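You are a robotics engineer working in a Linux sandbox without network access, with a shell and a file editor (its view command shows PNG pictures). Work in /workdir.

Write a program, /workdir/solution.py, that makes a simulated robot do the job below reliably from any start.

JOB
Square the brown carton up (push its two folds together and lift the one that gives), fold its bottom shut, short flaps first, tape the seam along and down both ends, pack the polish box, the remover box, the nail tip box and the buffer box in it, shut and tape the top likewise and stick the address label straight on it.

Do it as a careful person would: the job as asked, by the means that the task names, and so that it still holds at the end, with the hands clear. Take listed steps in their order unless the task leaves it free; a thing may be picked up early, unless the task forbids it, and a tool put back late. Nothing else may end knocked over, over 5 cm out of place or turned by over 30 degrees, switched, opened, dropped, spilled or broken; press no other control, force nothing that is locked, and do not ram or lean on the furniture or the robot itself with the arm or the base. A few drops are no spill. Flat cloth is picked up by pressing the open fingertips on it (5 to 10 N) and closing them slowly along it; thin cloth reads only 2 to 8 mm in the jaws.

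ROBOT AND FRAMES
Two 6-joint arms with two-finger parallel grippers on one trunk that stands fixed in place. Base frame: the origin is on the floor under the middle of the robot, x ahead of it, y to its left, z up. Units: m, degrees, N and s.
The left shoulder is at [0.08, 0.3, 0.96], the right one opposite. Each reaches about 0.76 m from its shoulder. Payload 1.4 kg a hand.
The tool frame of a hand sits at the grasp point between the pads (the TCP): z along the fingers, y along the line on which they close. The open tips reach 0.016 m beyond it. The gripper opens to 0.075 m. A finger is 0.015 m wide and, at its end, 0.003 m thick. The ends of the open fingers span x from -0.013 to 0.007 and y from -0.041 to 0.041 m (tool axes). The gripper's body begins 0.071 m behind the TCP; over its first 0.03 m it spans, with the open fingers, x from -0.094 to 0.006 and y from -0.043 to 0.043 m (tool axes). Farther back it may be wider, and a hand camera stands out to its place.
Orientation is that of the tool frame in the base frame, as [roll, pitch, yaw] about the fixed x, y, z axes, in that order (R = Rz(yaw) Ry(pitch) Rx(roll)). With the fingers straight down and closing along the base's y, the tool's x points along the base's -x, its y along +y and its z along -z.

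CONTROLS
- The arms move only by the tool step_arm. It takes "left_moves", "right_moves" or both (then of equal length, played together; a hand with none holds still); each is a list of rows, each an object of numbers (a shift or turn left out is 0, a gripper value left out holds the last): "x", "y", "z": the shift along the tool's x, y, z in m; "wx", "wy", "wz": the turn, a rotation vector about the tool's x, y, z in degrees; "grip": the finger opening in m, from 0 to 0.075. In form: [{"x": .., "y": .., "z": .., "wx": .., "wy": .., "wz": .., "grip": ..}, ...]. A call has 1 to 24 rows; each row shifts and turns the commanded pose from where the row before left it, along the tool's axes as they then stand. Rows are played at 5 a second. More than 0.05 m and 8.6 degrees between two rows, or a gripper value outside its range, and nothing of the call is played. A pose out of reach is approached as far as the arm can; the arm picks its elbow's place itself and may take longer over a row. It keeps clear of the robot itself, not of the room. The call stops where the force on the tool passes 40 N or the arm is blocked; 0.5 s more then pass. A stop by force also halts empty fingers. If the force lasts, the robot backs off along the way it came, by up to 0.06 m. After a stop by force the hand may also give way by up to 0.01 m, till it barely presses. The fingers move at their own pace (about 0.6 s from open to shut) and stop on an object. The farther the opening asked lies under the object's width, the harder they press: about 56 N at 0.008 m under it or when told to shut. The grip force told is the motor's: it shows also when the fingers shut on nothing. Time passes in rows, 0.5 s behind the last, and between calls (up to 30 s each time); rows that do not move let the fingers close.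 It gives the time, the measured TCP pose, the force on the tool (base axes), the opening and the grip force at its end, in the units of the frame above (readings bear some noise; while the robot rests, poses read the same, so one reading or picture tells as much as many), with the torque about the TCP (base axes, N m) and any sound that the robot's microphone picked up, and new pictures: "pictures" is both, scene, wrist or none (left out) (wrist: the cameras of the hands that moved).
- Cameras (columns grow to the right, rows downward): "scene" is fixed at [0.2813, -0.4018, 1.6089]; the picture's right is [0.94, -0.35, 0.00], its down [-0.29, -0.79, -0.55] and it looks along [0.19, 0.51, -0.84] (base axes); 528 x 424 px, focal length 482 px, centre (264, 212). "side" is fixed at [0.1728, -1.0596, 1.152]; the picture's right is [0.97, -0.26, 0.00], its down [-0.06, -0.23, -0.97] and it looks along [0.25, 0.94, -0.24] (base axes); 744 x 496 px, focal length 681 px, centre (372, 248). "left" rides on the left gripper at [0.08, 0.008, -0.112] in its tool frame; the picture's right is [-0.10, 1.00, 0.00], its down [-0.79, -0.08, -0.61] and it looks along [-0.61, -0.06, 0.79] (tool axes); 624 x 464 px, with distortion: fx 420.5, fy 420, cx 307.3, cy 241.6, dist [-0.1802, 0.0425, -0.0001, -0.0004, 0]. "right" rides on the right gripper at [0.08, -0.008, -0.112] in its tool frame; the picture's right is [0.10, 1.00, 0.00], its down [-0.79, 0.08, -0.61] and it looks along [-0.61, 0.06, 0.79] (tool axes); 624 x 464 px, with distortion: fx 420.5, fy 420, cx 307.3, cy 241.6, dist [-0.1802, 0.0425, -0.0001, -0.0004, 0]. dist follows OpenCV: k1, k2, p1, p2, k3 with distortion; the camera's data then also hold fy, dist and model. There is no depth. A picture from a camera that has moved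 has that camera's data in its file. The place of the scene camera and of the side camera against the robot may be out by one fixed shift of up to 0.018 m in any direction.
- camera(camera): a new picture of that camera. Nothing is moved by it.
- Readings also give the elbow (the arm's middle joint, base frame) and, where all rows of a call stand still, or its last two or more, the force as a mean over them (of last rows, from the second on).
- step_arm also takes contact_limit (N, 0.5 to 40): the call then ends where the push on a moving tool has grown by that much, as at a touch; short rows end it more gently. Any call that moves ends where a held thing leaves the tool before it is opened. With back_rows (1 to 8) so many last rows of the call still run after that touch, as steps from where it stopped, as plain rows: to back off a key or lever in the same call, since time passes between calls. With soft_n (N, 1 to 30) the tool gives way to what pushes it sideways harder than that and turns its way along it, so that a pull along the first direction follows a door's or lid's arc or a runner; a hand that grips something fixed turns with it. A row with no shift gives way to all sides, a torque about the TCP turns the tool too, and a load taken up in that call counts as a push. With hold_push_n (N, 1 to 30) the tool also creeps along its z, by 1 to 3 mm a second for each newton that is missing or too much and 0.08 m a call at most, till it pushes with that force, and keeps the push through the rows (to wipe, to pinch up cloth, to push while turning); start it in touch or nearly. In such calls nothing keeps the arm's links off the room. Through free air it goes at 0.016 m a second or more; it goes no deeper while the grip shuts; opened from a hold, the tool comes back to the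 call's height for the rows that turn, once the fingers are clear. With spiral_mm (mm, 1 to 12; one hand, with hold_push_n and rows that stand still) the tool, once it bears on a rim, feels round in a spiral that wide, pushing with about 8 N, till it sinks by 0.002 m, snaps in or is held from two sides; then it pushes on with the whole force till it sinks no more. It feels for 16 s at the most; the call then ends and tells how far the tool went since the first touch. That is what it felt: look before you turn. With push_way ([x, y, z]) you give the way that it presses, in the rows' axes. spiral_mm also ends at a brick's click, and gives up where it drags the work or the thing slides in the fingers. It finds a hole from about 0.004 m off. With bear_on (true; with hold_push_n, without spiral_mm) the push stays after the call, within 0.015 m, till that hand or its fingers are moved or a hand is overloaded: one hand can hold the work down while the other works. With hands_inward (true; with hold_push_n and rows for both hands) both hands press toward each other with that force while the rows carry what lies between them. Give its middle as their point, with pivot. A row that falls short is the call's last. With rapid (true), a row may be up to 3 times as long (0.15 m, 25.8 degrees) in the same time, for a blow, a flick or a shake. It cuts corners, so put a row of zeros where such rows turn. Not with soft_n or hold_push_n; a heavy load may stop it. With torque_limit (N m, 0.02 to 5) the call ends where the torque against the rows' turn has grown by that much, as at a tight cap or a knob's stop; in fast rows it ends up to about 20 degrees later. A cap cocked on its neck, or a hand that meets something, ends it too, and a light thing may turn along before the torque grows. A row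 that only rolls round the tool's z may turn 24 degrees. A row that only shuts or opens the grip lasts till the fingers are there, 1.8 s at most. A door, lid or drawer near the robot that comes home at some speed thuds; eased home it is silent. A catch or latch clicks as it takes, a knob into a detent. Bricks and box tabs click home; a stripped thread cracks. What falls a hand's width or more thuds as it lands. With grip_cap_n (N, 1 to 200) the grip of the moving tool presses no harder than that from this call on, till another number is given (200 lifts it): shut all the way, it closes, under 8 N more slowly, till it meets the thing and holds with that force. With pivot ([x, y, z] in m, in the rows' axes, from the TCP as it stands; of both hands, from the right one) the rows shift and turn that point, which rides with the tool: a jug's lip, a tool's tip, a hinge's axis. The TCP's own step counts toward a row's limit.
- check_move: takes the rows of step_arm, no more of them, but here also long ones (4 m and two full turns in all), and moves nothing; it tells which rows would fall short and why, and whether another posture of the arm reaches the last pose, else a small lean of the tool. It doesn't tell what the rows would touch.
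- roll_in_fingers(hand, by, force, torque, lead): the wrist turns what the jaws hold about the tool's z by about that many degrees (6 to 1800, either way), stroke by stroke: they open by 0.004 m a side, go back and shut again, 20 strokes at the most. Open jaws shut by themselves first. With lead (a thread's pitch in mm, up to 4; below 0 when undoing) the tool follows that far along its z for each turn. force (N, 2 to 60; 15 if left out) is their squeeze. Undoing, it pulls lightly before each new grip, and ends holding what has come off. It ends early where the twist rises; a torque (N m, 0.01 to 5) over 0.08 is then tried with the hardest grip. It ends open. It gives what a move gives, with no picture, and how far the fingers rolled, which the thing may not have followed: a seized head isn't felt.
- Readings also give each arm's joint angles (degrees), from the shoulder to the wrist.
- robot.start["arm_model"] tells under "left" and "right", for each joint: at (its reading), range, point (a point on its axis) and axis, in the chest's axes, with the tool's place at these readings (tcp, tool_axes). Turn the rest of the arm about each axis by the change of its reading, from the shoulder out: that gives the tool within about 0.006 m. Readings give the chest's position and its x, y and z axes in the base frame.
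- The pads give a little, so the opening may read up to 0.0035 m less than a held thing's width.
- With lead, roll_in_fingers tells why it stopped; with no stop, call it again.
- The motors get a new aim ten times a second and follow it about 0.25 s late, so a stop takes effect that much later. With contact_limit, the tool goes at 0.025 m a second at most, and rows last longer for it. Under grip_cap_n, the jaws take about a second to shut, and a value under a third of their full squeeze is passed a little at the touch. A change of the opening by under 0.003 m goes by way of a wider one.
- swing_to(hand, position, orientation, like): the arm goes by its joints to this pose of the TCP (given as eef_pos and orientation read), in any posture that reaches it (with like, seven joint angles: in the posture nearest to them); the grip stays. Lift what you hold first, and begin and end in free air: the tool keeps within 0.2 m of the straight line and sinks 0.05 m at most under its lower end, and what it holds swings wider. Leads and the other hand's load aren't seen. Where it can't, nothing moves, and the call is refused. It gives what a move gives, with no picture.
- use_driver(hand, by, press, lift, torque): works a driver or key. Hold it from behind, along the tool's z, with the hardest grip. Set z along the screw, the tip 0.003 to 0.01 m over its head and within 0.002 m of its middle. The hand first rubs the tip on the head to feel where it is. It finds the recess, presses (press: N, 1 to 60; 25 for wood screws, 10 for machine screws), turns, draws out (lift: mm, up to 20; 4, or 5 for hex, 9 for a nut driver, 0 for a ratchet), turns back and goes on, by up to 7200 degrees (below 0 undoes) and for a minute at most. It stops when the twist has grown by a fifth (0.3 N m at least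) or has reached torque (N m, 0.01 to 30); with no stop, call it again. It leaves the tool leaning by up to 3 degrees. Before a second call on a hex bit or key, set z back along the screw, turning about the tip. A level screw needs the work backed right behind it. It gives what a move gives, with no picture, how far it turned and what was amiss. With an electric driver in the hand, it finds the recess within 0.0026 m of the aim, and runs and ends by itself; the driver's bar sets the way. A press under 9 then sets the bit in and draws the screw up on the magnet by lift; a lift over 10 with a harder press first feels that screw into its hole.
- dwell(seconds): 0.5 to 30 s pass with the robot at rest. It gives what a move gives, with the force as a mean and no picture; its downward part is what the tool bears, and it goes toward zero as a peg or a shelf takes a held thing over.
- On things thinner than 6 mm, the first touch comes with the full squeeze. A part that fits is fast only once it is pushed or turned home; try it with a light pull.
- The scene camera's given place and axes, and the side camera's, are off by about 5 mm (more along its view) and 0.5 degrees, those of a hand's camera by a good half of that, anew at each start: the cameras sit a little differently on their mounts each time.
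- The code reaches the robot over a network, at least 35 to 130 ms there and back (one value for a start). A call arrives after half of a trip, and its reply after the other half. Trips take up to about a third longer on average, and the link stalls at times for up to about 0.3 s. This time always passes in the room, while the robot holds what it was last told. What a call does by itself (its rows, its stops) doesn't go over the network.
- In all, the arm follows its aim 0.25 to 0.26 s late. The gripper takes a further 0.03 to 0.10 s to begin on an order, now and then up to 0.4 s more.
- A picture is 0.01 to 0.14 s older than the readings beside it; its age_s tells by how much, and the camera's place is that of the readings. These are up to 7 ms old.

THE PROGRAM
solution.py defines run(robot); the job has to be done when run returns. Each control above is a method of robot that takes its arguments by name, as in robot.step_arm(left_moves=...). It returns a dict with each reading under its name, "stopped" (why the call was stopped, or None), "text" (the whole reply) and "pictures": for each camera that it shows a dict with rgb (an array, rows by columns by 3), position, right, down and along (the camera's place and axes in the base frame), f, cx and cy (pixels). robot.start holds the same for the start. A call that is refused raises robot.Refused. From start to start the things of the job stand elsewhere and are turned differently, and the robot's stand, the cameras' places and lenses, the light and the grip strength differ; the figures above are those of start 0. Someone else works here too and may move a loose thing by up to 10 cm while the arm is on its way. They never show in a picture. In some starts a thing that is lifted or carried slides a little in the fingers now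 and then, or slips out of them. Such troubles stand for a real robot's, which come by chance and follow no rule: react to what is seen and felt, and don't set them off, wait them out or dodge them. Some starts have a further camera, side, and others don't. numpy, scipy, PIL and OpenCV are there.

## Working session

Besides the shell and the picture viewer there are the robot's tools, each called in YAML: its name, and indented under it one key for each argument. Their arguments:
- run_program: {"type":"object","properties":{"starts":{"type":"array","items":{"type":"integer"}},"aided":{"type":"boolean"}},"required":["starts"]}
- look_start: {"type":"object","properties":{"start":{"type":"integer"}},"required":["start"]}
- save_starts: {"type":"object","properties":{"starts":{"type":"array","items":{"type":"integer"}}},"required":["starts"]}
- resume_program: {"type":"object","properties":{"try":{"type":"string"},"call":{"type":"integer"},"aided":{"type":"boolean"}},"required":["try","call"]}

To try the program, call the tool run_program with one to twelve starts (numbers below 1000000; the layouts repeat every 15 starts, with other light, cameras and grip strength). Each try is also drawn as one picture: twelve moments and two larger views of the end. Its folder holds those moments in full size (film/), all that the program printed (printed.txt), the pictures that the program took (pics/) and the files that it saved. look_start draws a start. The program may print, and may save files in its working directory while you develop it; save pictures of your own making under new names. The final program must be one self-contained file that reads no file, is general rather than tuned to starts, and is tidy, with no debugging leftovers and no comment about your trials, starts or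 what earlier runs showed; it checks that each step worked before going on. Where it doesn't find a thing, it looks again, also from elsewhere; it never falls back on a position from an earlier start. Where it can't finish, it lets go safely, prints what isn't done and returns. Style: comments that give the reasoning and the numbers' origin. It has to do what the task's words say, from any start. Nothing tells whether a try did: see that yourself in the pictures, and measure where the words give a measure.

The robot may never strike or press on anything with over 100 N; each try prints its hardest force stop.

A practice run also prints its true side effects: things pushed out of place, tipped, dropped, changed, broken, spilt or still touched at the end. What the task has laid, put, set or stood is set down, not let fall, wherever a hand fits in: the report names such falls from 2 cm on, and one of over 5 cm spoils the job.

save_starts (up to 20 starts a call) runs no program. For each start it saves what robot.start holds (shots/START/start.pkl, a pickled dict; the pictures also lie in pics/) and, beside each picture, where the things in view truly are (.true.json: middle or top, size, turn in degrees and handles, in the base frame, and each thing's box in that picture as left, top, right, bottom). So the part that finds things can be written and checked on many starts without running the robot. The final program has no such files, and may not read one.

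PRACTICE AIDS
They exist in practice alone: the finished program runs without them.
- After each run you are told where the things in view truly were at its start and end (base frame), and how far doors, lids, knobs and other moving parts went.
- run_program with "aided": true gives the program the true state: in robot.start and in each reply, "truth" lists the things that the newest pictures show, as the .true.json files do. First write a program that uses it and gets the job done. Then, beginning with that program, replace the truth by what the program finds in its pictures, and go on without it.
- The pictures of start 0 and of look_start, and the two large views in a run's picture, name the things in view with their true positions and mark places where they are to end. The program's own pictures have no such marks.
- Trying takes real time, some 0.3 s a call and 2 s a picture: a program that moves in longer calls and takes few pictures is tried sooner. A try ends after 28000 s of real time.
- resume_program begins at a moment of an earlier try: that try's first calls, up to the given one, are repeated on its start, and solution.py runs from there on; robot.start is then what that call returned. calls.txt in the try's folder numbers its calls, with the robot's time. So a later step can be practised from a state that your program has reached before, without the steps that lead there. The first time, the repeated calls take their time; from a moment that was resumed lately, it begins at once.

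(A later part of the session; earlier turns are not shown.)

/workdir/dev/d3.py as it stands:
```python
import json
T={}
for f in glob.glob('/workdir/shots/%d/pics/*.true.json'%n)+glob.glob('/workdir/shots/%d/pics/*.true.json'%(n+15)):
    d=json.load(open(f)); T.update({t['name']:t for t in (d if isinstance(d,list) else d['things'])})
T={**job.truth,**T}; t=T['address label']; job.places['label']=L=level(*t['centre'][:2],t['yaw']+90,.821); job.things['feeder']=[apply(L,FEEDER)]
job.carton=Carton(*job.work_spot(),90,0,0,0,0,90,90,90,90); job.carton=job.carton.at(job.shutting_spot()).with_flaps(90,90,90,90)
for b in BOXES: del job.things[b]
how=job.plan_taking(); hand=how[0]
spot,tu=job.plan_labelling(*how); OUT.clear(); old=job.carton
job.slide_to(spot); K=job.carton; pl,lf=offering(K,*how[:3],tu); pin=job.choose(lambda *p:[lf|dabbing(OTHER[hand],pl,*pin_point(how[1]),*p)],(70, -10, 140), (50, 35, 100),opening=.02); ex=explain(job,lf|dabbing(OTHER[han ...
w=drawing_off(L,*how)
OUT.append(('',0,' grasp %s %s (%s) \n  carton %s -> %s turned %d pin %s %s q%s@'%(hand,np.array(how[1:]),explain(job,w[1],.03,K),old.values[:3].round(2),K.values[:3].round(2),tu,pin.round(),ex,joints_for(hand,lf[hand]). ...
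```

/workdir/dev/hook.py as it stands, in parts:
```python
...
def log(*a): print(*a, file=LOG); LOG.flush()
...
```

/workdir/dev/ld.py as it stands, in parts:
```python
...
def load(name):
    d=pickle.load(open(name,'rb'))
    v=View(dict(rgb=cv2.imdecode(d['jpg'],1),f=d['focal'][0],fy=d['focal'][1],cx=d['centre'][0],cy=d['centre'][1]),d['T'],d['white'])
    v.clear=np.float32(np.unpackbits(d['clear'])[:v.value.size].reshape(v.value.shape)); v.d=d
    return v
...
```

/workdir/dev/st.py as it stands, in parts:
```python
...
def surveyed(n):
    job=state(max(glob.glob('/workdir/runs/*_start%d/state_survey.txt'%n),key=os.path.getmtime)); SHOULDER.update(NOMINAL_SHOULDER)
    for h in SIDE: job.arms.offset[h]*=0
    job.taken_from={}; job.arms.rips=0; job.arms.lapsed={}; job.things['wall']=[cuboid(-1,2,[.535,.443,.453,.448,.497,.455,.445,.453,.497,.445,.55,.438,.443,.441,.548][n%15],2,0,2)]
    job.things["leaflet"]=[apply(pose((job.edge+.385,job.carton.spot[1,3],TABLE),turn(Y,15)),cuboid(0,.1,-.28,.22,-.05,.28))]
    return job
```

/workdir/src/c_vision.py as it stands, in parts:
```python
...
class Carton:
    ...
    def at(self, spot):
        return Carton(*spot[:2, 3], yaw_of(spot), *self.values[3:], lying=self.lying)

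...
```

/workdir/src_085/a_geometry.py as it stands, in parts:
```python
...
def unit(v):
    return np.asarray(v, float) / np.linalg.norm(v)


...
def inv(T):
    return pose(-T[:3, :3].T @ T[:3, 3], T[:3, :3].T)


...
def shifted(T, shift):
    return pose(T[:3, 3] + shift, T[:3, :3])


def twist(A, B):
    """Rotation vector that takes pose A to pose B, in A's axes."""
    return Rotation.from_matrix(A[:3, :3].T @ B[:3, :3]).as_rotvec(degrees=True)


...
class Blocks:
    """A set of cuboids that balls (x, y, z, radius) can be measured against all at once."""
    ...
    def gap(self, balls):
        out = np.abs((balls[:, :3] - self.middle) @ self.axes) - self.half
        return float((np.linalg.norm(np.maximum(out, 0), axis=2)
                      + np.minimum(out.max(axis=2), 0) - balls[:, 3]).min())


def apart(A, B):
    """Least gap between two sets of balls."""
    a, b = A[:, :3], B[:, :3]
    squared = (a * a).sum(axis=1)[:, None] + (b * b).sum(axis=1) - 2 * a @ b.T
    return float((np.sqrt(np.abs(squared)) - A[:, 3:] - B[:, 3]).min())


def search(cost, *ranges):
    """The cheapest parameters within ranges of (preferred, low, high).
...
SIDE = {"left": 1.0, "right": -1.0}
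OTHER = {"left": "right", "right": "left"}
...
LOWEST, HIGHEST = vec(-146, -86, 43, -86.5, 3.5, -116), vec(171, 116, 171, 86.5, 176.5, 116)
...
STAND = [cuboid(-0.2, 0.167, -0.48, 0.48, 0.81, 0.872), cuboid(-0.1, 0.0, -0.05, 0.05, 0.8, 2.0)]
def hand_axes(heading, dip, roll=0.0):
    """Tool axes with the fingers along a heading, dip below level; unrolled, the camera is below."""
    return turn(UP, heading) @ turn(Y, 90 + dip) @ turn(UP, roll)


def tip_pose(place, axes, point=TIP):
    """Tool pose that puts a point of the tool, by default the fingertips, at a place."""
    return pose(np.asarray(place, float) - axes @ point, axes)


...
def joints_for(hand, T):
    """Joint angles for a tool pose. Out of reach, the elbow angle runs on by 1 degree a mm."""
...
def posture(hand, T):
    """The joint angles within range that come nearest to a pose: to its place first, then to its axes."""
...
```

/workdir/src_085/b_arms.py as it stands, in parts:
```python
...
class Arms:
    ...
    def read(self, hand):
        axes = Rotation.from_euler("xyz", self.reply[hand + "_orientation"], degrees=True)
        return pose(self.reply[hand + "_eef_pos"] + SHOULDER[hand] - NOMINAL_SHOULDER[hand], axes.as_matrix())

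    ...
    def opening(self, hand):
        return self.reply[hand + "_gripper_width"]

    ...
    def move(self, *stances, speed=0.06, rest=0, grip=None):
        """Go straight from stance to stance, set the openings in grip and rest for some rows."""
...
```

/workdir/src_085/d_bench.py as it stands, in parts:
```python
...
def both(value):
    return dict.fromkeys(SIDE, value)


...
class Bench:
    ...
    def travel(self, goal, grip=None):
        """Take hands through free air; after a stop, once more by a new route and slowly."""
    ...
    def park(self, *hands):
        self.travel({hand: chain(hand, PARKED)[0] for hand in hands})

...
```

```bash
cd /workdir; grep -n "^def \|^[A-Z_, ]* = \|^class " src/e_square.py | head -60; sed -n '/^LABEL/,/^class/p' src/e_square.py | head -5; sed -n '/^def label_hold/,/^class/p' src/e_square.py; SHOW= LIM=0.3 dev/dry.sh "$(cat dev/d3.py)" 9 1 2 3 7 12
```

```text
9:STRETCHES = ((END + 0.05, END + 0.005), (-0.005, END - 0.002), (-0.003, 0.003 - END), (-END - 0.054, -END - 0.007))
11:TILTS = (((8, -10, 14), (14, -10, 20)), ((30, 10, 55), (35, 10, 55)),
13:OFF_TAPE, ON_TAPE = -0.06, -0.018  # where, across the seam, the left hand holds the carton down
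14:CLAMPS = (-45, -75, -25), (32, 15, 38), (32, 15, 38), (0.5, -1, 1)  # the ranges of how in clamping
15:LONG_FLAP = {"left": FAR, "right": NEAR}  # which hand folds which
18:def lying(wall, angle):
23:def on_folds(wall, angle, how, force=0.0, out=0.0, up=(0.0, 0.0)):
35:        T = wall @ tip_pose(places[i] + up[i] * UP, axes, APEX - 0.002 * s * Y)
40:def spread_for(carton):
45:def tipping(carton, spot, angle, up=0.0):
51:def clamping(carton, spot, angle, how, force=0.0, out=0.0, up=0.0):
63:        T = middle @ tip_pose(above + s * (END + out) * Y, turn(Y, how[0]) @ hand_axes(-90 * s, dip), HEEL)
68:def by_short_flaps(carton, dip, up=0.0):
74:def by_long_flap(carton, hand, angle, dip, back=0.0):
79:    T = carton.flap(LONG_FLAP[hand], angle) @ tip_pose((CARD / 2, 0.081, 0.039), hand_axes(-90, dip))
83:def rolling(carton, hold, along, tilt, force=0.0, off=0.0, aside=0.0, ahead=0.0):
92:    T = rim @ tip_pose(place + (ROLLER_RADIUS + off) * outward, axes, ROLLER) @ hold
96:def gun_hold(angle):
101:def label_hold(heading, dip, roll):
106:def drawing_off(label, hand, heading, roll, dip):
112:def offering(carton, hand, heading, roll, yaw, off=0.0):
124:def dabbing(hand, place, x, y, heading, dip, force=0.0, off=0.0):
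126:    T = tip_pose(apply(place, (x, y, off)), hand_axes(-SIDE[hand] * heading, dip), APEX)
130:def pin_point(heading):
135:def on_ends(spot, how, force=0.0, out=0.0, up=0.0):
141:def box_hold(name, behind, dip):
146:def way_in(carton, name):
160:class Job(Bench):
313:            T = on_folds(wall, angle, how, up=up + lift)["right"]
def label_hold(heading, dip, roll):
    """The hand's pose in the label's frame, with one finger above its free end and one below."""
    return tip_pose((-0.029 - 0.007 * abs(sin(heading)), -0.012 * sin(heading), 0), hand_axes(heading, dip, roll))


def drawing_off(label, hand, heading, roll, dip):
    """A hand before the label on its feeder, at it, and with it drawn off."""
    return [{hand: label @ pose(shift) @ label_hold(heading, dip, roll)}
            for shift in (-0.03 * turn(UP, heading) @ X - 0.01 * X, (0, 0, 0), (-0.04, 0, 0.03))]


def offering(carton, hand, heading, roll, yaw, off=0.0):
    """The label's place on the carton, at a yaw to it, and the hand with the label's far edge down on it.

    The place is so near an edge that the thick part of the lower finger stays beside the carton.
    """
    x, y, _ = (BROAD - 0.014, END - 0.019, 0) - np.abs(turn(UP, yaw) @ LABEL[0])
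    place = carton.rim @ level(math.copysign(x, -0.85 - cos(yaw + heading)), -y * sin(yaw + heading), yaw, CARD)
    tilt = turn(turn(UP, heading) @ Y, 7 + 4 * abs(sin(heading)))
    held = pose((0, 0, off - (LABEL @ tilt.T)[:, 2].min()), tilt)
    return place, {hand: place @ held @ label_hold(heading, 0, roll)}


def dabbing(hand, place, x, y, heading, dip, force=0.0, off=0.0):
    """A hand's fingers on a point of the label that lies at a place; the heading counts toward the other arm."""
    T = tip_pose(apply(place, (x, y, off)), hand_axes(-SIDE[hand] * heading, dip), APEX)
    return {hand: pushing(hand, T, -force * UP, APEX)}


def pin_point(heading):
    """Where to pin down a label that the other hand holds with that heading: beyond its middle."""
    return 0.028 * cos(heading) + 0.004, 0.016 * sin(heading)


def on_ends(spot, how, force=0.0, out=0.0, up=0.0):
    """Shut fingers on the middles of the shut carton's end walls; how is both hands' leans, then their dips."""
    return {hand: pushing(hand, spot @ tip_pose((0, s * (END + 0.003 + out), 0.06 + up), leaning(s * lean, dip), APEX),
                          -s * force * spot[:3, 1], APEX) for (hand, s), lean, dip in zip(SIDE.items(), how[:2], how[2:])}


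def box_hold(name, behind, dip):
    """A hand's pose in a box's frame, with the fingertips 0.015 down its sides."""
    return tip_pose((-behind, 0, BOXES[name][1][2] / 2 - 0.015), hand_axes(0, dip))


def way_in(carton, name):
    """A box's poses from over the flaps down to its place.

    The gripper only fits into the carton crosswise, off the ends, and so near the near wall that its
    camera stays outside. So the boxes make two stacks, the two tall ones below.
    """
    heights, index = [size[2] for _, size in BOXES.values()], list(BOXES).index(name)
    z = 2 * CARD + 0.001 + heights[index] / 2 + (heights[3 - index] if index > 1 else 0)
    y = 0.037 if index in (0, 3) else -0.037
    over = CARD + HEIGHT + FLAP + heights[index] / 2
    return [carton.spot @ pose(place, turn(Y, tilt)) for place, tilt in (
        ((0, y, over + 0.022), -12), ((0, y, over - 0.01), -6), ((-0.014, y, over - 0.045), 0), ((-0.014, y, z), 0))]


class Job(Bench):
layout 9 edge 0.30
  slide_to [38.7 29.5 28.7 70.5] 11.1 l arm14-carton -11
   [99.5 49.9] 0.0 
 grasp left [-60.  90.  10.] (l q4=170) 
  carton [  0.41  -0.09 -15.57] -> [  0.52  -0.2  -45.  ] turned 90 pin [99. 50.]  q[ 68.  68.  71. -32. 142. -76.]@
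layout 2 edge 0.35
   [70 50] 0.0 
 grasp left [ 60. -90.  15.] () 
  carton [ 0.44 -0.03 -8.51] -> [ 0.5  -0.12 11.61] turned -90 pin [70. 50.]  q[ 50.  46. 130. -73. 121.  96.]@
layout 7 edge 0.33
   [70 50] 0.0 
 grasp left [-45.  90.  10.] () 
  carton [  0.43  -0.07 -12.32] -> [ 0.47 -0.11 48.24] turned -90 pin [70. 50.]  q[  36.   45.  131.  -71.   41. -102.]@
layout 1 edge 0.35
   [70 50] 0.0 
 grasp left [ 30. -90.   5.] (l q3=-77) 
  carton [  0.46  -0.13 -16.22] -> [  0.46  -0.24 -10.88] turned -90 pin [70. 50.]  q[ 38.  56. 104. -59.  57.  84.]@
layout 3 edge 0.13
  slide_to [36.4 20 100 43.5] 1.3 l arm3-carton 9; l q5=111; l q5=112; r arm1-leaflet 11; r arm14-gun 11
   [73.8 37.3] 0.1 
 grasp right [-90.  90.   0.] () 
  carton [  0.37  -0.03 -13.62] -> [ 0.36 -0.23 54.28] turned 90 pin [74. 37.] r q4=11 q[-33.  32. 136.   1.  11.  12.]@
layout 12 edge 0.23
   [70 50] 0.0 
 grasp left [30. 90.  5.] () 
  carton [  0.37  -0.08 -14.82] -> [  0.4   -0.15 -25.81] turned -90 pin [70. 50.]  q[  35.   44.  136.  -76.   40. -101.]@
```

```bash
cd /workdir; ls -d runs/*_start{9,24,39,54} | tail -12; for r in 082_start54 080_start39; do echo "=== $r"; awk '/^== stick_label/ {s=1} s' runs/$r/log.txt | grep -v -e sighting | cut -c1-330 | grep -e press_label -e line_up -e search -e label_off | head -42; done
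```

```text
runs/067_start9
runs/072_start9
runs/080_start39
=== 082_start54
=== 080_start39
   search plan_labelling:2114<take_label:2157 0.425 -0.157 -22.7 55.1 42.2 63.8 64.5 cost 0.00 1.2s
   search plan_labelling:2114<take_label:2157 0.518 -0.167 -45 93.6 37.9 36 62.6 cost 0.02 1.9s
   search choose:821<plan:2125 30 30 70 70 cost 0.00 0.0s
   search choose:821<plan:2125 29.7 29.4 37.3 71.1 cost 0.02 0.7s
#540 t1132 line_up:2206<stick_label:2222 L[.448 -.178 .871] e[0 1 1] F[-1 0 1] w0 
   fit104 label_off:2187<line_up:2208 white m1.00 0.483 -0.162 49.9 10.4 10.7 0.0s true ([0.483, -0.16, 0.86], -42.0)
#543 t1136 line_up:2206<stick_label:2222 L[.452 -.174 .869] e[0 0 -1] F[0 -2 0] w0 | C[.521 -.167 .79 ] y-43 p-90 r0 w88 bB90 bT90 fT90 lT90 rT90 
   fit106 label_off:2187<line_up:2208 white m1.00 0.485 -0.157 47.8 11.3 11.7 0.0s true ([0.488, -0.157, 0.858], -43.0)
   search choose:821<stick_label:2229 42 49.2 cost 0.82 0.3s
   fit108 label_off:2187<stick_label:2246 white m1.00 0.482 -0.152 46.9 0.0s true ([0.484, -0.151, 0.84], -44.0)ls: cannot access 'runs/*_start24': No such file or directory
ls: cannot access 'runs/*_start54': No such file or directory
awk: fatal: cannot open file `runs/082_start54/log.txt' for reading: No such file or directory
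```

```bash
cd /workdir; awk '/^== stick_label/ {s=1} s' runs/080_start39/log.txt | grep -v -e sighting | awk '/#543/ {s=1} s' | cut -c1-420 | head -24; cat dev/dry.py | head -80
```

```text
#543 t1136 line_up:2206<stick_label:2222 L[.452 -.174 .869] e[0 0 -1] F[0 -2 0] w0 | C[.521 -.167 .79 ] y-43 p-90 r0 w88 bB90 bT90 fT90 lT90 rT90 
#544 t1137 follow:849<travel:838 R[.414 -.168 .976] e[-1 1 2] F[-1 0 -1] w74 
   fit106 label_off:2187<line_up:2208 white m1.00 0.485 -0.157 47.8 11.3 11.7 0.0s true ([0.488, -0.157, 0.858], -43.0)
   fit107 fit_carton:946<see_carton:963 card m0.86 0.523 -0.161 -43.0 0.1s true C[ 0.521 -0.167  0.79 ] y-43 p-90 r0 w88 bB90 bT90 fT90 lT90 rT90
   search choose:821<stick_label:2229 42 49.2 cost 0.82 0.3s
#546 t1140 follow:848<travel:838 R[.48 -.149 .947] e[-1 1 2] F[1 0 0] w74 
#547 t1143 follow:849<travel:838 R[.508 -.145 .883] e[-1 2 1] F[-2 -1 -1] w39 
#548 t1144 stick_label:2235 L[.449 -.168 .857] e[1 0 1] F[0 0 0] w0 
#549 t1147 stick_label:2236 R[.505 -.146 .846] e[0 2 3] F[-1 0 0] w21 
#550 t1148 stick_label:2237 L[.449 -.168 .857] e[1 0 0] F[-1 0 1] w6 
#551 t1149 stick_label:2238 R[.504 -.147 .845] e[6 4 7] F[1 0 2] w21 
#552 t1152 stick_label:2239 L[.411 -.157 .862] e[1 1 -1] F[0 -2 -2] w6 | C[.52 -.167 .79 ] y-43 p-90 r0 w88 bB90 bT90 fT90 lT90 rT90 
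#553 t1154 follow:849<travel:838 L[.484 -.101 .952] e[99 -458 -161] F[2 -2 0] w6 left hand out of reach, approached as far as the arm can: row 5 (row 5: the arm would meet the other arm; short by .029 m and 3.0
#554 t1155 stick_label:2243 R[.496 -.148 .858] e[31 12 28] F[2 0 0] w21 right hand out of reach, approached as far as the arm can: row 5 (row 5: the arm would meet the other arm; short by .005 m and .
#555 t1157 stick_label:2243 R[.487 -.158 .867] e[38 29 36] F[1 2 1] w21 right hand out of reach, approached as far as the arm can: row 5 (row 5: the arm would meet the other arm; short by .007 m and .
#556 t1158 stick_label:2243 R[.484 -.16 .877] e[46 17 46] F[2 0 1] w21 right hand out of reach, approached as far as the arm can: row 4 (row 4: the arm would meet the other arm; short by .007 m and .
#557 t1160 stick_label:2243 R[.499 -.138 .872] e[17 -6 43] F[0 -3 1] w21 right hand out of reach, approached as far as the arm can: row 7 (row 7: the arm would meet the other arm; short by .004 m and .
#558 t1163 stick_label:2243 R[.513 -.13 .85 ] e[20 12 21] F[0 -1 2] w21 right hand out of reach, approached as far as the arm can: row 9 (row 9: the arm would meet the other arm; short by .006 m and 1.
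#559 t1164 stick_label:2245 R[.511 -.13 .886] e[-2 -1 -4] F[-1 -1 -1] w21 
#560 t1166 follow:848<travel:838 R[.516 -.128 .999] e[0 1 -4] F[-2 -1 -1] w21 
#561 t1168 follow:849<travel:838 R[.397 -.252 1.012] e[1 2 0] F[2 -1 1] w75 
   fit108 label_off:2187<stick_label:2246 white m1.00 0.482 -0.152 46.9 0.0s true ([0.484, -0.151, 0.84], -44.0)
   fit109 fit_carton:946<see_carton:963 card m0.96 0.517 -0.168 -43.5 0.1s true C[ 0.52  -0.167  0.79 ] y-43 p-90 r0 w88 bB90 bT90 fT90 lT90 rT90
== clear_hands (call 562)
"""dry.py 'steps' layouts... : planning costs with an ideal robot and no vision"""
exec(open('/workdir/dev/st.py').read())
import sys
def where():
    f=sys._getframe(2); out=[]
    while f:
        if isinstance(f.f_locals.get("self"),Bench) and f.f_code.co_name not in("<lambda>","<genexpr>","plan","approach","close_in","choose"): out.append(f.f_code.co_name+(':'+f.f_locals['hand'][0] if 'hand' in f.f_locals else '')+(':'+f.f_locals['name'][:3] if 'name' in f.f_locals else ''))
        f=f.f_back
    return out[0] if out else ''
_search=search; OUT=[]; LAST=[]
_strain=Bench.strain
def strain(s,stances,blocks,carton=None,opening=0.0):
    LAST.append((stances,opening,carton)); del LAST[:-6]; return _strain(s,stances,blocks,carton,opening)
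Bench.strain=strain
def search(cost,*r):
    p=_search(cost,*r); LAST.clear(); c=cost(*p)
    if c>LIM or where().split(':')[0] in SHOW:
        why='; '.join(sorted({e for st,o,k in LAST for x in st for e in explain(JOB,x,o,JOB.carton if k or 'pick' in where() or 'hand_over' in where() else None).split('; ') if e})) if c>LIM else ''
        OUT.append((where(),c,'  %s [%s] %.1f %s'%(where(),' '.join('%.3g'%round(v,3) for v in p),c,why[:150])))
    else: OUT.append((where(),c,None))
    return p
LIM=float(os.environ.get('LIM',1)); SHOW=os.environ.get('SHOW','').split(',')
class Dry(Job):
    def see_carton(s,*a,**k): pass
    def fit_carton(s,*a,**k): return 1
    def find_box(s,*a,**k): pass
    def find_gun(s,*a,**k): pass
    def is_inside(s,*a): return True
    def pinch(s,*a): pass
    def carry(s,p,a,f): Job.carry(s,p,a,0.)
    def expect(s,*a): pass
    def travel(s,goal,grip=None):
        for h,T in goal.items(): s.arms.aim[h]=s.arms.order(h,T)
        s.arms.move(goal,grip=grip)
def dry(n):
    global JOB
    job=JOB=surveyed(n); job.__class__=Dry; job.eyes.views=lambda *a:[]
    job.arms.shut=lambda *h,**k: (job.arms.reply.update({h[0]+'_gripper_width':.044}),.044)[1]
    return job
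def report(n,job):
    print('layout',n,'edge %.2f'%job.edge); i=0
    while i<len(OUT):
        pair=OUT[i][0].startswith(('pick',)); o=min(OUT[i:i+1+pair],key=lambda o:o[1]); i+=1+pair
        if o[2]: print(o[2])
    OUT.clear()
if __name__=='__main__':
  for n in map(int,sys.argv[2:]):
    job=dry(n)
    try: exec(sys.argv[1])
    except Trouble as t: OUT.append(('',9,'  TROUBLE %s'%t))
    report(n,job)
```

```bash
cd /workdir; grep -c "meet the other arm" runs/08[0-4]_start*/log.txt runs/07[5-9]_start*/log.txt | grep -v ':0'; grep -h "meet the other arm" runs/08[0-4]_start*/log.txt runs/07[5-9]_start*/log.txt | awk '{print $3}' | sed -E 's/:[0-9]+//g' | sort | uniq -c | sort -rn; grep -h "out of reach" runs/08[0-4]_start*/log.txt | grep -v "other arm" | sed -E 's/^#[0-9]+ t[0-9]+ ([^ ]+) .*\(row [0-9]+: ([^;]*);.*/\1 \2/; s/:[0-9]+//g' | sort | uniq -c | sort -rn | head -20; grep "#553" runs/080_start39/log.txt | cut -c1-1500
```

```text
runs/080_start37/log.txt:1
runs/080_start39/log.txt:6
runs/082_start52/log.txt:2
runs/082_start57/log.txt:1
      5 stick_label
      3 roll<lay_tape
      2 follow<travel
      5 steady<lay_tape the arm would meet the robot's body
      3 follow<travel joint 4 at its end (1 is at the shoulder)
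      2 lay_tape<despite_slips the arm would meet the robot's body
      1 move_to_pack<pack the arm can't take that pose from this posture
      1 follow<travel the arm would meet the robot's body
#553 t1154 follow:849<travel:838 L[.484 -.101 .952] e[99 -458 -161] F[2 -2 0] w6 left hand out of reach, approached as far as the arm can: row 5 (row 5: the arm would meet the other arm; short by .029 m and 3.0
```

```bash
cd /workdir; cat dev/st.py | head -60; cat dev/build.py; ls dev; cat dev/harness.py 2>/dev/null | head -150
```

```text
"""offline: job from a saved state, with an ideal robot"""
exec(open('/workdir/dev/ld.py').read())
import zlib,base64,time
class Fake:
    def __init__(s,job): s.job=job; s.rows=0
    def step_arm(s,**k):
        a=s.job.arms; r=dict(a.reply,stopped=None,text="")
        for h in SIDE:
            if h+'_moves' in k:
                T=a.aim[h]; r[h+'_eef_pos']=T[:3,3]-SHOULDER[h]+NOMINAL_SHOULDER[h]; r[h+'_orientation']=Rotation.from_matrix(T[:3,:3]).as_euler('xyz',degrees=True)
                for row in k[h+'_moves']:
                    if 'grip' in row: r[h+'_gripper_width']=max(row['grip'],.0027)
        return r
def state(f):
    d,n,truth,w=pickle.loads(zlib.decompress(base64.b64decode(open(f).read().split('\n')[1])))
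    job=Job.__new__(Job); job.__dict__.update(d); fake=Fake(job)
    for k,cls in (("arms",Arms),("eyes",Eyes)): o=cls.__new__(cls); o.__dict__.update(d[k]); o.robot=fake; setattr(job,k,o)
    job.eyes.arms=job.arms; job.carton=Carton(*d["carton"][0],lying=d["carton"][1]); job.truth=truth; SHOULDER.update(d.get('shoulder',NOMINAL_SHOULDER))
    return job
def explain(job,stance,opening=0.0,carton=None):
    out=[];shapes=[]
    for hand,T in stance.items():
        q=joints_for(hand,T); fingers,arm=job.shape(hand,np.clip(q,LOWEST,HIGHEST),opening); shapes.append(np.vstack([fingers,arm]))
        room=np.minimum(q-LOWEST,HIGHEST-q); t=['%s q%d=%.0f'%(hand[0],i,q[i]) for i in range(6) if room[i]<10]
        for name,parts in list(job.things.items())+[('table',[cuboid(0,2,-2,2,0,TABLE)])]+([('carton',carton.parts())] if carton else []):
            B=Blocks(parts); f,a=B.gap(fingers),B.gap(arm)
            if f<.007 and name not in('table','carton'): t.append('%s fing-%s %.0f'%(hand[0],name,f*1000))
            if a<.014: t.append('%s arm%d-%s %.0f'%(hand[0],np.argmin([B.gap(b[None]) for b in arm]),name,a*1000))
        out+=t
    if len(shapes)==2 and apart(*shapes)<.03: out.append('apart %.0f'%(1000*apart(*shapes)))
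    return '; '.join(out)
import json
def layout(n):
    """ideal job after the survey, from the true places"""
    job=state('/workdir/runs/065_start4/state_survey.txt'); T={}
    for f in glob.glob('/workdir/shots/%d/pics/*.true.json'%n)+glob.glob('/workdir/shots/%d/pics/*.true.json'%(n+15)):
        d=json.load(open(f)); T.update({t['name']:t for t in (d if isinstance(d,list) else d['things'])})
    T.update({'red tape gun':dict(centre=g[:2]+[0],yaw=g[2]) for k,g in json.load(open('/workdir/dev/guns.json')).items() if int(k)==n})
    for h in SIDE: job.arms.offset[h]*=0
    c=T['brown carton']; job.carton=lying(level(*c['centre'][:2],c['yaw']+90),2); job.things={'stand':STAND}; job.places={}
    b=T['green work board']; board=level(*b['centre'][:2],b['yaw']+90); job.things['green board']=[apply(board,GREEN_BOARD)]
    for name,(x,y) in zip(BOXES,((-.125,.055),(-.042,.055),(-.125,-.068),(-.042,-.068))):
        job.places[name]=board@level(x,y,90,.006+BOXES[name][1][2]/2); job.things[name]=[apply(job.places[name],box_shape(name))]
    job.places['label']=board@pose(LABEL_ON_BOARD); job.things['feeder']=[apply(job.places['label'],FEEDER)]
    g=T['red tape gun']; gun=level(*g['centre'][:2],g['yaw'],BOARD+GUN_HALF)@pose((-.094,-.017,0))
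    job.seek=lambda *a:gun; job.find_gun(gun[:3,3],0); del job.seek
    job.edge=job.things["gun board"][0][:,0].mean()-.2
    job.things["leaflet"]=[apply(pose((job.edge+.385,job.carton.spot[1,3],TABLE),turn(Y,15)),cuboid(0,.1,-.28,.22,-.05,.28))]
    return job
import os
def surveyed(n):
    job=state(max(glob.glob('/workdir/runs/*_start%d/state_survey.txt'%n),key=os.path.getmtime)); SHOULDER.update(NOMINAL_SHOULDER)
    for h in SIDE: job.arms.offset[h]*=0
    job.taken_from={}; job.arms.rips=0; job.arms.lapsed={}; job.things['wall']=[cuboid(-1,2,[.535,.443,.453,.448,.497,.455,.445,.453,.497,.445,.55,.438,.443,.441,.548][n%15],2,0,2)]
    job.things["leaflet"]=[apply(pose((job.edge+.385,job.carton.spot[1,3],TABLE),turn(Y,15)),cuboid(0,.1,-.28,.22,-.05,.28))]
    return job
#!/usr/bin/env python3
"""build.py 'step;step' [state file] [snap=name:cam,..] [extra=file]  |  build.py final"""
import sys,glob,py_compile
src="".join(open(f).read() for f in sorted(glob.glob('/workdir/src/*.py')))
if sys.argv[1]=='final': src=''.join(l for l in src.splitlines(True) if not l.rstrip().endswith('# DEV'))
else:
    state,snap,extra=None,[],''
    for a in sys.argv[2:]:
        if a.startswith('snap='): snap=[tuple(x.split(':')) for x in a[5:].split(',')]
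        elif a.startswith('extra='): extra=open(a[6:]).read()
        else: n,state=open(a).read().split('\n'); print('resume at call',n)
    src+=open('/workdir/dev/hook.py').read()+extra+"\nSTEPS=%r\nSNAP=%r\nSTATE=%r\n"%(sys.argv[1].split(';'),snap,state)
open('/workdir/solution.py','w').write(src); py_compile.compile('/workdir/solution.py',doraise=True)
import os; os.system("python3 /workdir/dev/lint.py")
all.py
all.sh
base.py
bot0.py
bot1.py
build.py
cal.py
cam.py
col.py
colours.py
crop.py
d1.py
d2.py
d3.py
d4.py
dry.py
dry.sh
e1.py
e10.py
e11.py
e12.py
e13.py
e14.py
e15.py
e16.py
e17.py
e18.py
e19.py
e2.py
e3.py
e4.py
e5.py
e6.py
e7.py
e8.py
e9.py
ed.py
f.sh
fit0.py
gun.py
guns.json
hook.py
last.sh
lay.py
ld.py
lg.sh
lint.py
m.py
mk.sh
mont.py
new.sh
off.py
st.py
tr.py
tri.sh
x1.py
x10.py
x11.py
x12.py
x13.py
x14.py
x15.py
x16.py
x17.py
x18.py
x19.py
x2.py
x20.py
x21.py
x22.py
x23.py
x24.py
x25.py
x3.py
x4.py
x5.py
x6.py
x7.py
x8.py
x9.py
```

```bash
cd /workdir; cat dev/hook.py; cat dev/all.sh; grep -h -B2 -A2 "meet the other arm" runs/080_start37/log.txt runs/082_start5[27]/log.txt | cut -c1-260
```

```text
# ======================= development harness =======================
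import pickle, base64, sys, time, traceback, zlib
np.set_printoptions(precision=3, suppress=True, linewidth=200)
LOG = open("log.txt", "w")
def log(*a): print(*a, file=LOG); LOG.flush()
def where():
    f = sys._getframe(1); out = []
    while f:
        if isinstance(f.f_locals.get("self"), Bench) and f.f_code.co_name[0] != "<" and not f.f_code.co_name.startswith("_"): out.append("%s:%d" % (f.f_code.co_name, f.f_lineno))
        f = f.f_back
    return "<".join(out[:2])
class Spy:
    def __init__(s, robot):
        s.robot, s.start, s.Refused, s.n, s.truth, s.t = robot, robot.start, robot.Refused, 0, {}, 0
        s.note(robot.start)
    def note(s, r):
        s.t = r.get("time", s.t)
        for t in r.get("truth") or []: s.truth[t["name"]] = dict(t, n=s.n)
    def carton(s):
        model = {"left wall": (0, .107, 0), "right wall": (0, -.107, 0), "back wall": (0, 0, .077), "": (0, 0, -.077)}
        piv = {"%s %s flap" % (a, e): (k * x, y, z) for e, k in (("top", 1), ("bottom", -1)) for a, x, y, z in (("left", .0445, .107, 0), ("right", .0445, -.107, 0), ("front", .048, 0, -.077), ("back", .048, 0, .077))}
        A, B, txt = [], [], []
        fresh = {n[13:]: t for n, t in s.truth.items() if n.startswith("brown carton") and t["n"] >= s.moved}
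        w = [t["now"] if "back" not in n else 180 - t["now"] for n, t in fresh.items() if n.endswith("wall")]
        if w: s.w = w[0]
        for n, t in sorted(fresh.items(), key=lambda kv: kv[0].split()[::-1]):
            if n in model: A.append(model[n]); B.append(t["centre"])
            if n in piv: A.append(piv[n]); B.append(t["pivot"]); txt.append("%s%s%.0f" % (n[0], n.split()[1][0].upper(), t["now"]))
        if len(A) < 3: return None, " ".join(txt)
        A, B = np.array(A), np.array(B); A = np.column_stack([A[:, 0], A[:, 1] - A[:, 2] * cos(s.w) * .974, A[:, 2] * sin(s.w)])
        import warnings; warnings.simplefilter("ignore")
        R = Rotation.align_vectors(B - B.mean(0), A - A.mean(0))[0].as_matrix(); K = pose(B.mean(0) - R @ A.mean(0), R)
        return K, "C%s y%.0f p%.0f r%.0f w%.0f %s" % (K[:3, 3], atan(-K[0, 1], K[1, 1]), atan(-K[2, 0], K[2, 2]), math.degrees(math.asin(K[2, 1])), s.w, " ".join(txt))
    moved, w = 0, 2
    def gun(s, job, stance):
        rim = job.carton.rim; G = job.arms.at("right") @ inv(job.hold); want = apply(inv(rim) @ stance["right"] @ inv(job.hold), ROLLER); g = s.truth.get("red tape gun")
        if not g: return log("   roller off", np.int32(1000 * (apply(inv(rim) @ G, ROLLER) - want)))
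        h = vec(*g["handles"][0])
        a, b, K = apply(inv(G), h), apply(inv(G), g["centre"]) - (.094, .017, 0), s.carton()[0]
        log("   roller off", np.int32(1000 * (apply(inv(rim) @ G, ROLLER) - want)), "true", None if K is None else np.int32(1000 * (apply(inv(rim) @ G, ROLLER + a + 2.5 * (b - a) * (0, 1, 1)) - want - apply(inv(job.carton.frame), K[:3, 3]))), "" if g["n"] == s.n else "stale")
    def step_arm(s, **k):
        r = s.robot.step_arm(**k); s.n += 1; s.moved = s.n; s.note(r); a = s.job.arms; a.reply = r; txt = ""
        for h in SIDE:
            if h + "_moves" in k: txt += " %s%s e%s F%s w%.0f" % (h[0].upper(), a.tip(h, pose()), np.int32(np.round((a.read(h) - a.aim[h])[:3, 3] * 1000)), np.int32(np.round(r[h + "_ft_force"])), r[h + "_gripper_width"] * 1000)
        g = s.truth.get("red tape gun")
        if re.search("take_gun|put_gun|measure_hold", where()) and g and g["n"] == s.n and .015 < r["right_gripper_width"] < .03:
            T = inv(a.at("right") @ pose(TIP)); h = apply(T, g["handles"][0]); d = unit((apply(T, g["centre"]) - h) * (1, 0, 1))
            txt += " G(%.0f %.0f %.0f a%.0f)" % (-1000 * h @ d, -1000 * h[1], -1000 * h @ np.cross(d, Y), -atan(d[0], d[2]))
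        c = s.carton()[1]; same = c == getattr(s, "last", ""); s.last = c
        log(re.sub(r"\[ +", "[", re.sub(r"\b0\.", ".", re.sub(" +", " ", "#%d t%.0f %s%s %s %s %s" % (s.n, s.t, where(), txt, "" if same else "| " + c, "STOP " + r["stopped"][:90] if r["stopped"] else "", " ".join(l[:130] for l in r["text"].split("\n") if re.search("out of reach|sound|heard|thud|click", l[:60])))))))
        for name, cam in SNAP:
            if name in where() and cam in s.job.eyes.mount: s.camera(camera=cam)
        return r
    def camera(s, **k):
        r = s.robot.camera(**k); s.n += 1; s.note(r); return r
    def __getattr__(s, name):
        def call(**k):
            r = getattr(s.robot, name)(**k); s.n += 1; s.note(r); return r
        return call
_fit, _search, _view = Fit.__init__, search, Eyes.view
def _fit2(self, views, colour, model, guess, spread):
    t0 = time.process_time(); _fit(self, views, colour, model, guess, spread); SPY.fits = SPY.__dict__.get("fits", 0) + 1
    name = {"red": "red tape gun", "white": "address label", **{c: n for n, (c, _) in BOXES.items()}}.get(colour); t = SPY.truth.get(name, {})
    log("   fit%d %s %s m%.2f %s %.1fs true %s" % (SPY.fits, where(), colour, self.match, " ".join(("%.3f" if abs(sp) < .2 else "%.1f") % v for v, sp in zip(self.values, spread) if sp), time.process_time() - t0,
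        SPY.carton()[1] if colour == "card" else (t.get("handles", [t.get("centre")])[0], t.get("yaw"))))
    ims = []
    for v in views:
        im = v.rgb[..., ::-1].copy(); im[v.clear < .5, 0] = 120
        cv2.drawContours(im, cv2.findContours(np.uint8(v.colour(colour)[0] > .5), 1, 1)[0], -1, (0, 255, 0), 1)
        for part in model(self.values): cv2.polylines(im, [cv2.convexHull(np.int32(v.pixels(part) * 16))], True, (0, 0, 255), 1, cv2.LINE_AA, 4)
        ims.append(cv2.resize(im, (im.shape[1] * 424 // im.shape[0], 424), interpolation=cv2.INTER_AREA))
    cv2.imwrite("fit%03d.jpg" % SPY.fits, np.hstack(ims))
    pickle.dump(dict(views=[v.name for v in views], colour=colour, guess=guess, spread=spread, values=self.values), open("fit%03d.pkl" % SPY.fits, "wb"))
def _view2(self, camera):
    v = _view(self, camera); v.name = "view%03d_%s.pkl" % (SPY.n, camera)
    pickle.dump(dict(jpg=cv2.imencode(".png", v.rgb)[1], T=v.T, focal=v.focal, centre=v.centre, clear=np.packbits(v.clear > .5), white=self.white[camera], truth=SPY.truth, K=SPY.carton()[0], at={h: self.arms.at(h) for h in SIDE}), open(v.name, "wb"))
    return v
def search(cost, *ranges):
    t0 = time.process_time(); p = _search(cost, *ranges); c = cost(*p)
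    if c > .3 or "look_at" not in where(): log("   search %s %s cost %.2f%s %.1fs" % (where(), " ".join("%.3g" % v for v in p), c, " !!" * int(c > 1.5), time.process_time() - t0))
    return p
Fit.__init__, Eyes.view = _fit2, _view2
Trouble.__init__ = lambda s, why: log("TROUBLE", where(), why[:100])
def run(robot):
    global SPY
    SPY = Spy(robot)
    if STATE:
        job, SPY.n, SPY.truth, SPY.w = pickle.loads(zlib.decompress(base64.b64decode(STATE))); d = job; job = Job.__new__(Job); job.__dict__.update(d)
        for k, cls in (("arms", Arms), ("eyes", Eyes)): o = cls.__new__(cls); o.__dict__.update(d[k]); o.robot = SPY; setattr(job, k, o)
        fresh = Job(SPY if "pictures" in robot.start and robot.start["pictures"] else SPY)
        for a, b in ((job, fresh), (job.arms, fresh.arms)): a.__dict__ = {**b.__dict__, **a.__dict__}
        SHOULDER.update(d.get('shoulder', {}))
        job.eyes.arms = job.arms; job.carton = Carton(*d["carton"][0], lying=d["carton"][1])
    else: job = Job(SPY)
    SPY.job = job
    try:
        for step in STEPS:
            log("== %s (call %d)" % (step, SPY.n)); exec(step if "(" in step else "job.%s()" % step, globals() | dict(job=job))
            d = dict(job.__dict__, shoulder=dict(SHOULDER), carton=(job.carton.values, job.carton.lying))
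            for k in ("arms", "eyes"): d[k] = {a: b for a, b in d[k].__dict__.items() if a not in ("robot", "arms")}
            d["arms"]["reply"] = {k: v for k, v in job.arms.reply.items() if k not in ("pictures", "truth", "text")}
            open("state_%s.txt" % re.sub(r"\W", "", step), "w").write("%d\n%s" % (SPY.n, base64.b64encode(zlib.compress(pickle.dumps((d, SPY.n, SPY.truth, SPY.w)))).decode()))
    except Exception as e:
        log(traceback.format_exc()[-700:]); print("FAILED", step, repr(e)[:100])
    print(SPY.carton()[1])
dev/build.py 'survey;square_up;stand_bottom_up;shut_flaps;tape_seam;stand_upright;pack;job.shut_flaps( );job.tape_seam( );stick_label;clear_hands' "$@"
   roller off [-23 -12 -30] true [-33 -10 -25] 
#640 t1317 roll:1862<lay_tape:1928 R[.466 .05 1.006] e[-16 -4 -46] F[1 1 -5] w22 
#641 t1318 roll:1853<lay_tape:1928 R[.455 .051 1.003] e[-9 -4 -48] F[2 3 -4] w22 right hand out of reach, approached as far as the arm can: row 3 (row 3: the arm would meet the other arm; short by .006 m and .
   roller off [-17 -12 -32] true [-24 -12 -29] 
#642 t1320 roll:1862<lay_tape:1928 R[.479 .05 1.038] e[-5 -6 -14] F[-1 -2 -6] w22 
--
   roller off [-14 -20 -27] true [-20 -10 -20] 
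#701 t1454 roll:1892<lay_tape:1958 R[.458 .04 1.009] e[-12 -9 -43] F[0 -1 -5] w22 
#702 t1455 roll:1883<lay_tape:1958 R[.451 .041 1.008] e[-2 -8 -43] F[2 2 -4] w22 right hand out of reach, approached as far as the arm can: row 2 (row 2: the arm would meet the other arm; short by .004 m and .
   roller off [ -4 -19 -28] true [ -5  -9 -21] 
#703 t1456 roll:1892<lay_tape:1958 R[.451 .041 1.008] e[-19 -7 -44] F[0 1 -5] w22 right hand out of reach, approached as far as the arm can: row 1 (row 1: the arm would meet the other arm; short by .009 m and 1.
#704 t1458 roll:1883<lay_tape:1958 R[.48 .036 1.036] e[-7 -7 -16] F[-1 -2 -6] w22 
   roller off [ -1 -19   0] true [ -7 -10   5] 
--
   fit86 seek:1096<find_box:1137 pink m0.57 0.359 -0.457 -2.2 0.1s true ([0.376, -0.051, 0.757], 173.0)
   search look_at:928<seek:1092 -68.4 60 -0.585 0.5 cost 23.93 !! 0.9s
#283 t589 follow:865<travel:854 L[.23 -.131 1.075] e[-24 66 89] F[0 0 0] w75 left hand out of reach, approached as far as the arm can: row 16 (row 16: the arm would meet the other arm; short by .012 m and 0
   fit87 seek:1096<find_box:1137 pink m0.00 0.351 -0.011 -10.1 0.0s true ([0.376, -0.051, 0.757], 173.0)
#285 t592 follow:865<travel:854 L[.344 .085 .972] e[-1 -2 -2] F[1 -1 0] w75 
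```

```bash
cd /workdir; cat > dev/x26.py <<'EOF'

def probe(job):
    import json
    arms, rng, out = job.arms, np.random.default_rng(1), []
    raw = SPY.robot
    def shape(h, T): return np.vstack(job.shape(h, posture(h, T), 0.0))
    def ok(h, T):
        q = joints_for(h, T); return np.all(q > LOWEST + 3) and np.all(q < HIGHEST - 3) and Blocks(STAND).gap(shape(h, T)[:-9]) > .06
    def rnd(h):
        while True:
            T = tip_pose(rng.uniform((.33, -.25, .95), (.55, .25, 1.15)), hand_axes(-SIDE[h] * rng.uniform(-20, 110), rng.uniform(0, 100), rng.uniform(-100, 100)))
            if ok(h, T) and shape(h, T)[:, 2].min() > .9 and shape(h, T)[:, 0].max() < .55: return T
    arms.move(grip=both(0.0), rest=1)
    for k in range(16):
        still = "left" if k % 2 else "right"; h = OTHER[still]
        job.park(*SIDE)
        while True:
            S = rnd(still)
            if apart(shape(still, S), shape(h, arms.at(h))) > .15: break
        job.travel({still: S}, {still: .075 * (k % 4 > 1)})
        B = shape(still, arms.read(still)); n = 0
        for _ in range(4000):
            T = rnd(h); A = shape(h, T)
            if not .1 < apart(A, B) < .16: continue
            d = unit(B[rng.choice(np.r_[0:60:6, 68:len(B)]), :3] - A[rng.choice(np.r_[0:60:6, 68:len(B) - 9]), :3])
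            way = [shifted(T, .007 * i * d) for i in range(24)]
            if not all(ok(h, W) for W in way[::4] + way[-1:]) or apart(shape(h, way[-1]), B) > .01: continue
            rows, last = [], arms.aim[h]
            for W in way:
                rows.append(dict(zip(("x", "y", "z", "wx", "wy", "wz"), map(float, [*(inv(last) @ W)[:3, 3], *twist(last, W)])))); last = W
            try: r = raw.check_move(**{h + "_moves": rows})
            except raw.Refused as e: log("refused", e); continue
            out.append(dict(h=h, still=arms.read(still).tolist(), aim=arms.aim[still].tolist(), way=[W.tolist() for W in way], text=r["text"], w=arms.opening(still))); n += 1
            if n >= 14: break
    json.dump(out, open("probe.json", "w"))
EOF
sed -i 's/carton=(job.carton.values, job.carton.lying))/carton=job.carton and (job.carton.values, job.carton.lying))/' dev/hook.py; python3 dev/build.py 'probe(job)' extra=dev/x26.py
```

```text
(no output)
```

run_program:
  starts: [9]
  aided: true

```text
start 9: the program ran to its end; ended at 176 s after 273 calls; force stops 0; side effects: none; picture: runs/086_start9/film.png
truly, at the start (base frame, m): brown carton middle [0.441, -0.099, 0.742], turned -98.0 degrees; polish box middle [0.509, 0.089, 0.763], turned 28.0 degrees; brown carton inside top [0.399, -0.092, 0.818], turned -98.0 degrees; remover box middle [0.469, 0.162, 0.765], turned 28.0 degrees; nail tip box middle [0.617, 0.147, 0.757], turned 28.0 degrees; buffer box middle [0.578, 0.22, 0.759], turned 28.0 degrees; address label middle [0.483, 0.295, 0.821], turned 28.0 degrees; brown carton front bottom flap middle [0.355, -0.086, 0.742], turned to 0.0 degrees (shut 90.0, open 0.0); brown carton left bottom flap middle [0.364, -0.057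, 0.748], turned to 0.0 degrees (shut 90.0, open 0.0); brown carton back bottom flap middle [0.333, -0.234, 0.751], turned to 0.0 degrees (shut 90.0, open 0.0); brown carton right bottom flap middle [0.333, -0.264, 0.744], turned to -0.0 degrees (shut 90.0, open 0.0); brown carton left wall middle [0.445, -0.069, 0.748], turned to 2.0 degrees (shut 90.0, open 0.0); brown carton back wall middle [0.419, -0.247, 0.751], turned to 178.0 degrees (shut 90.0, open 0.0); brown carton right wall middle [0.414, -0.277, 0.744], turned to 2.0 degrees (shut 90.0, open 0.0); brown carton left top flap middle [0.527, -0.081, 0.748], turned to 0.0 degrees (shut 90.0, open 0.0); brown carton front top flap middle [0.526, -0.111, 0.742], turned to 0.0 degrees (shut 90.0, open 0.0)
truly, at the end (base frame, m): brown carton middle [0.441, -0.099, 0.742], turned -98.0 degrees; polish box middle [0.509, 0.089, 0.763], turned 28.0 degrees; brown carton inside top [0.399, -0.092, 0.818], turned -98.0 degrees; remover box middle [0.469, 0.162, 0.765], turned 28.0 degrees; nail tip box middle [0.617, 0.147, 0.757], turned 28.0 degrees; buffer box middle [0.578, 0.22, 0.759], turned 28.0 degrees; address label middle [0.483, 0.295, 0.821], turned 28.0 degrees; label feeder middle [0.465, 0.328, 0.783], turned 28.0 degrees; green work board middle [0.498, 0.225, 0.743], turned 28.0 degrees; brown carton right bottom flap middle [0.333, -0.264, 0.744], turned to -0.0 degrees (shut 90.0, open 0.0); brown carton back bottom flap middle [0.333, -0.234, 0.751], turned to 0.0 degrees (shut 90.0, open 0.0); brown carton right wall middle [0.414, -0.277, 0.744], turned to 2.0 degrees (shut 90.0, open 0.0); brown carton back wall middle [0.419, -0.247, 0.751], turned to 178.0 degrees (shut 90.0, open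 0.0); red tape gun middle [0.486, -0.444, 0.775], turned 3.0 degrees; brown carton left wall middle [0.445, -0.069, 0.748], turned to 2.0 degrees (shut 90.0, open 0.0); brown carton left top flap middle [0.527, -0.081, 0.748], turned to 0.0 degrees (shut 90.0, open 0.0)
truly, parts that move: brown carton front bottom flap turns from 90 (shut) to 0 (open) degrees: 0 at the start, 0 to 0 on the way, 0 at the end; brown carton left bottom flap turns from 90 (shut) to 0 (open) degrees: 0 at the start, 0 to 0 on the way, 0 at the end; brown carton back bottom flap turns from 90 (shut) to 0 (open) degrees: 0 at the start, 0 to 0 on the way, 0 at the end; brown carton right bottom flap turns from 90 (shut) to 0 (open) degrees: -0 at the start, -0 to -0 on the way, -0 at the end; brown carton left wall turns from 90 (shut) to 0 (open) degrees: 2 at the start, 2 to 2 on the way, 2 at the end; brown carton back wall turns from 90 (shut) to 0 (open) degrees: 178 at the start, 178 to 178 on the way, 178 at the end; brown carton right wall turns from 90 (shut) to 0 (open) degrees: 2 at the start, 2 to 2 on the way, 2 at the end; brown carton left top flap turns from 90 (shut) to 0 (open) degrees: 0 at the start, 0 to 0 on the way, 0 at the end
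C[ 0.43  -0.173  0.747] y-9 p0 r0 w2 bB0 rB-0 lT0
```

```bash
cd /workdir; cp final_085.py solution.py; python3 - <<'EOF'
import json
d=json.load(open('runs/086_start9/probe.json')); print(len(d))
for x in d[:5]: print(x['text'][:500]); print('--')
EOF
```

```text
224
every row is in reach
--
every row is in reach
--
every row is in reach
--
every row is in reach
--
every row is in reach
--
```

```bash
cd /workdir; cat > dev/x27.py <<'EOF'
exec(open('/workdir/dev/st.py').read())
d=json.load(open('runs/086_start9/probe.json'))
job=surveyed(9); job.arms.load={}
def shape(h,T,w=0.0): return np.vstack(job.shape(h,posture(h,T),w))
import collections
print(collections.Counter(re.sub(r'[-\d.]+','#',x['text'])[:90] for x in d).most_common(8))
for x in d:
    if 'other' in x['text']: print(x['text'][:700]); break
R=[]
for x in d:
    h=x['h']; B=shape(OTHER[h],np.array(x['still']),x['w'])
    m=re.search(r'row (\d+)[^;]*?other arm',x['text'])
    g=[apart(shape(h,np.array(W)),B) for W in x['way']]
    R.append((int(m.group(1)) if m else 0,g[int(m.group(1))-1] if m else min(g),x['w']))
R=np.array(R)
print('cut at',np.sort(R[R[:,0]>1,1]*1000).round()); print('first',(R[:,0]==1).sum()); print('free to',np.sort(R[R[:,0]==0,1]*1000).round())
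EOF
python3 dev/x27.py
```

```text
[('every row is in reach', 177), ('right hand would fall short: row #, # (row #: the arm would meet the other arm; short by #', 6), ('left hand would fall short: row #, # (row #: the arm would meet the other arm; short by # ', 5), ('right hand would fall short: row # (row #: the arm would meet the other arm; short by # m ', 4), ('right hand would fall short: row #, #, #, #, # (row #: the arm would meet the other arm; s', 4), ('left hand would fall short: row # (row #: the arm would meet the other arm; short by # m a', 4), ('right hand would fall short: row #, #, #, #, #, #, # (row #: the arm would meet the other ', 3), ('left hand would fall short: row #, #, #, #, #, # (row #: the arm would meet the other arm;', 3)]
left hand would fall short: row 23, 24 (row 23: the arm would meet the other arm; short by 0.004 m and 0.0 degrees; no clear posture reaches the last pose from here; it does with the tool turned by [0.0, -15.0, 3.0] degrees about the base axes)
cut at [-22. -14. -14. -14. -12. -12. -11. -11. -11. -10.  -9.  -8.  -8.  -8.  -6.  -5.  -3.  -3.  -2.  -2.  -2.  -2.  -1.   0.   1.   2.   2.   4.   4.   5.   5.   5.   5.   6.   6.   6.   6.   6.   7.
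   7.   8.   8.   9.  12.  18.  20.  23.]
first 0
free to [-28. -26. -24. -20. -17. -17. -17. -16. -15. -14. -13. -13. -13. -12. -12. -11. -11. -11.  -9.  -8.  -8.  -7.  -7.  -7.  -7.  -6.  -6.  -5.  -5.  -5.  -4.  -4.  -4.  -3.  -3.  -3.  -3.  -3.  -3.
  -2.  -2.  -2.  -2.  -2.  -1.  -1.  -1.  -1.  -1.  -1.  -0.   0.   0.   0.   0.   1.   1.   1.   1.   1.   1.   1.   1.   1.   2.   2.   2.   2.   2.   2.   2.   2.   2.   2.   2.   2.   2.   2.
   2.   2.   2.   2.   2.   3.   3.   3.   3.   3.   3.   3.   3.   3.   3.   3.   3.   3.   3.   3.   3.   4.   4.   4.   4.   4.   4.   4.   4.   4.   4.   4.   4.   4.   4.   5.   5.   5.   5.
   5.   5.   5.   5.   5.   5.   5.   6.   6.   6.   6.   6.   6.   6.   6.   6.   6.   6.   6.   6.   6.   6.   7.   7.   7.   7.   7.   7.   7.   7.   7.   7.   7.   7.   7.   8.   8.   8.   8.
   8.   8.   8.   8.   9.   9.   9.   9.   9.  10.  10.  10.  10.  12.  12.  13.  13.  13.  18.  18.  20.]
```

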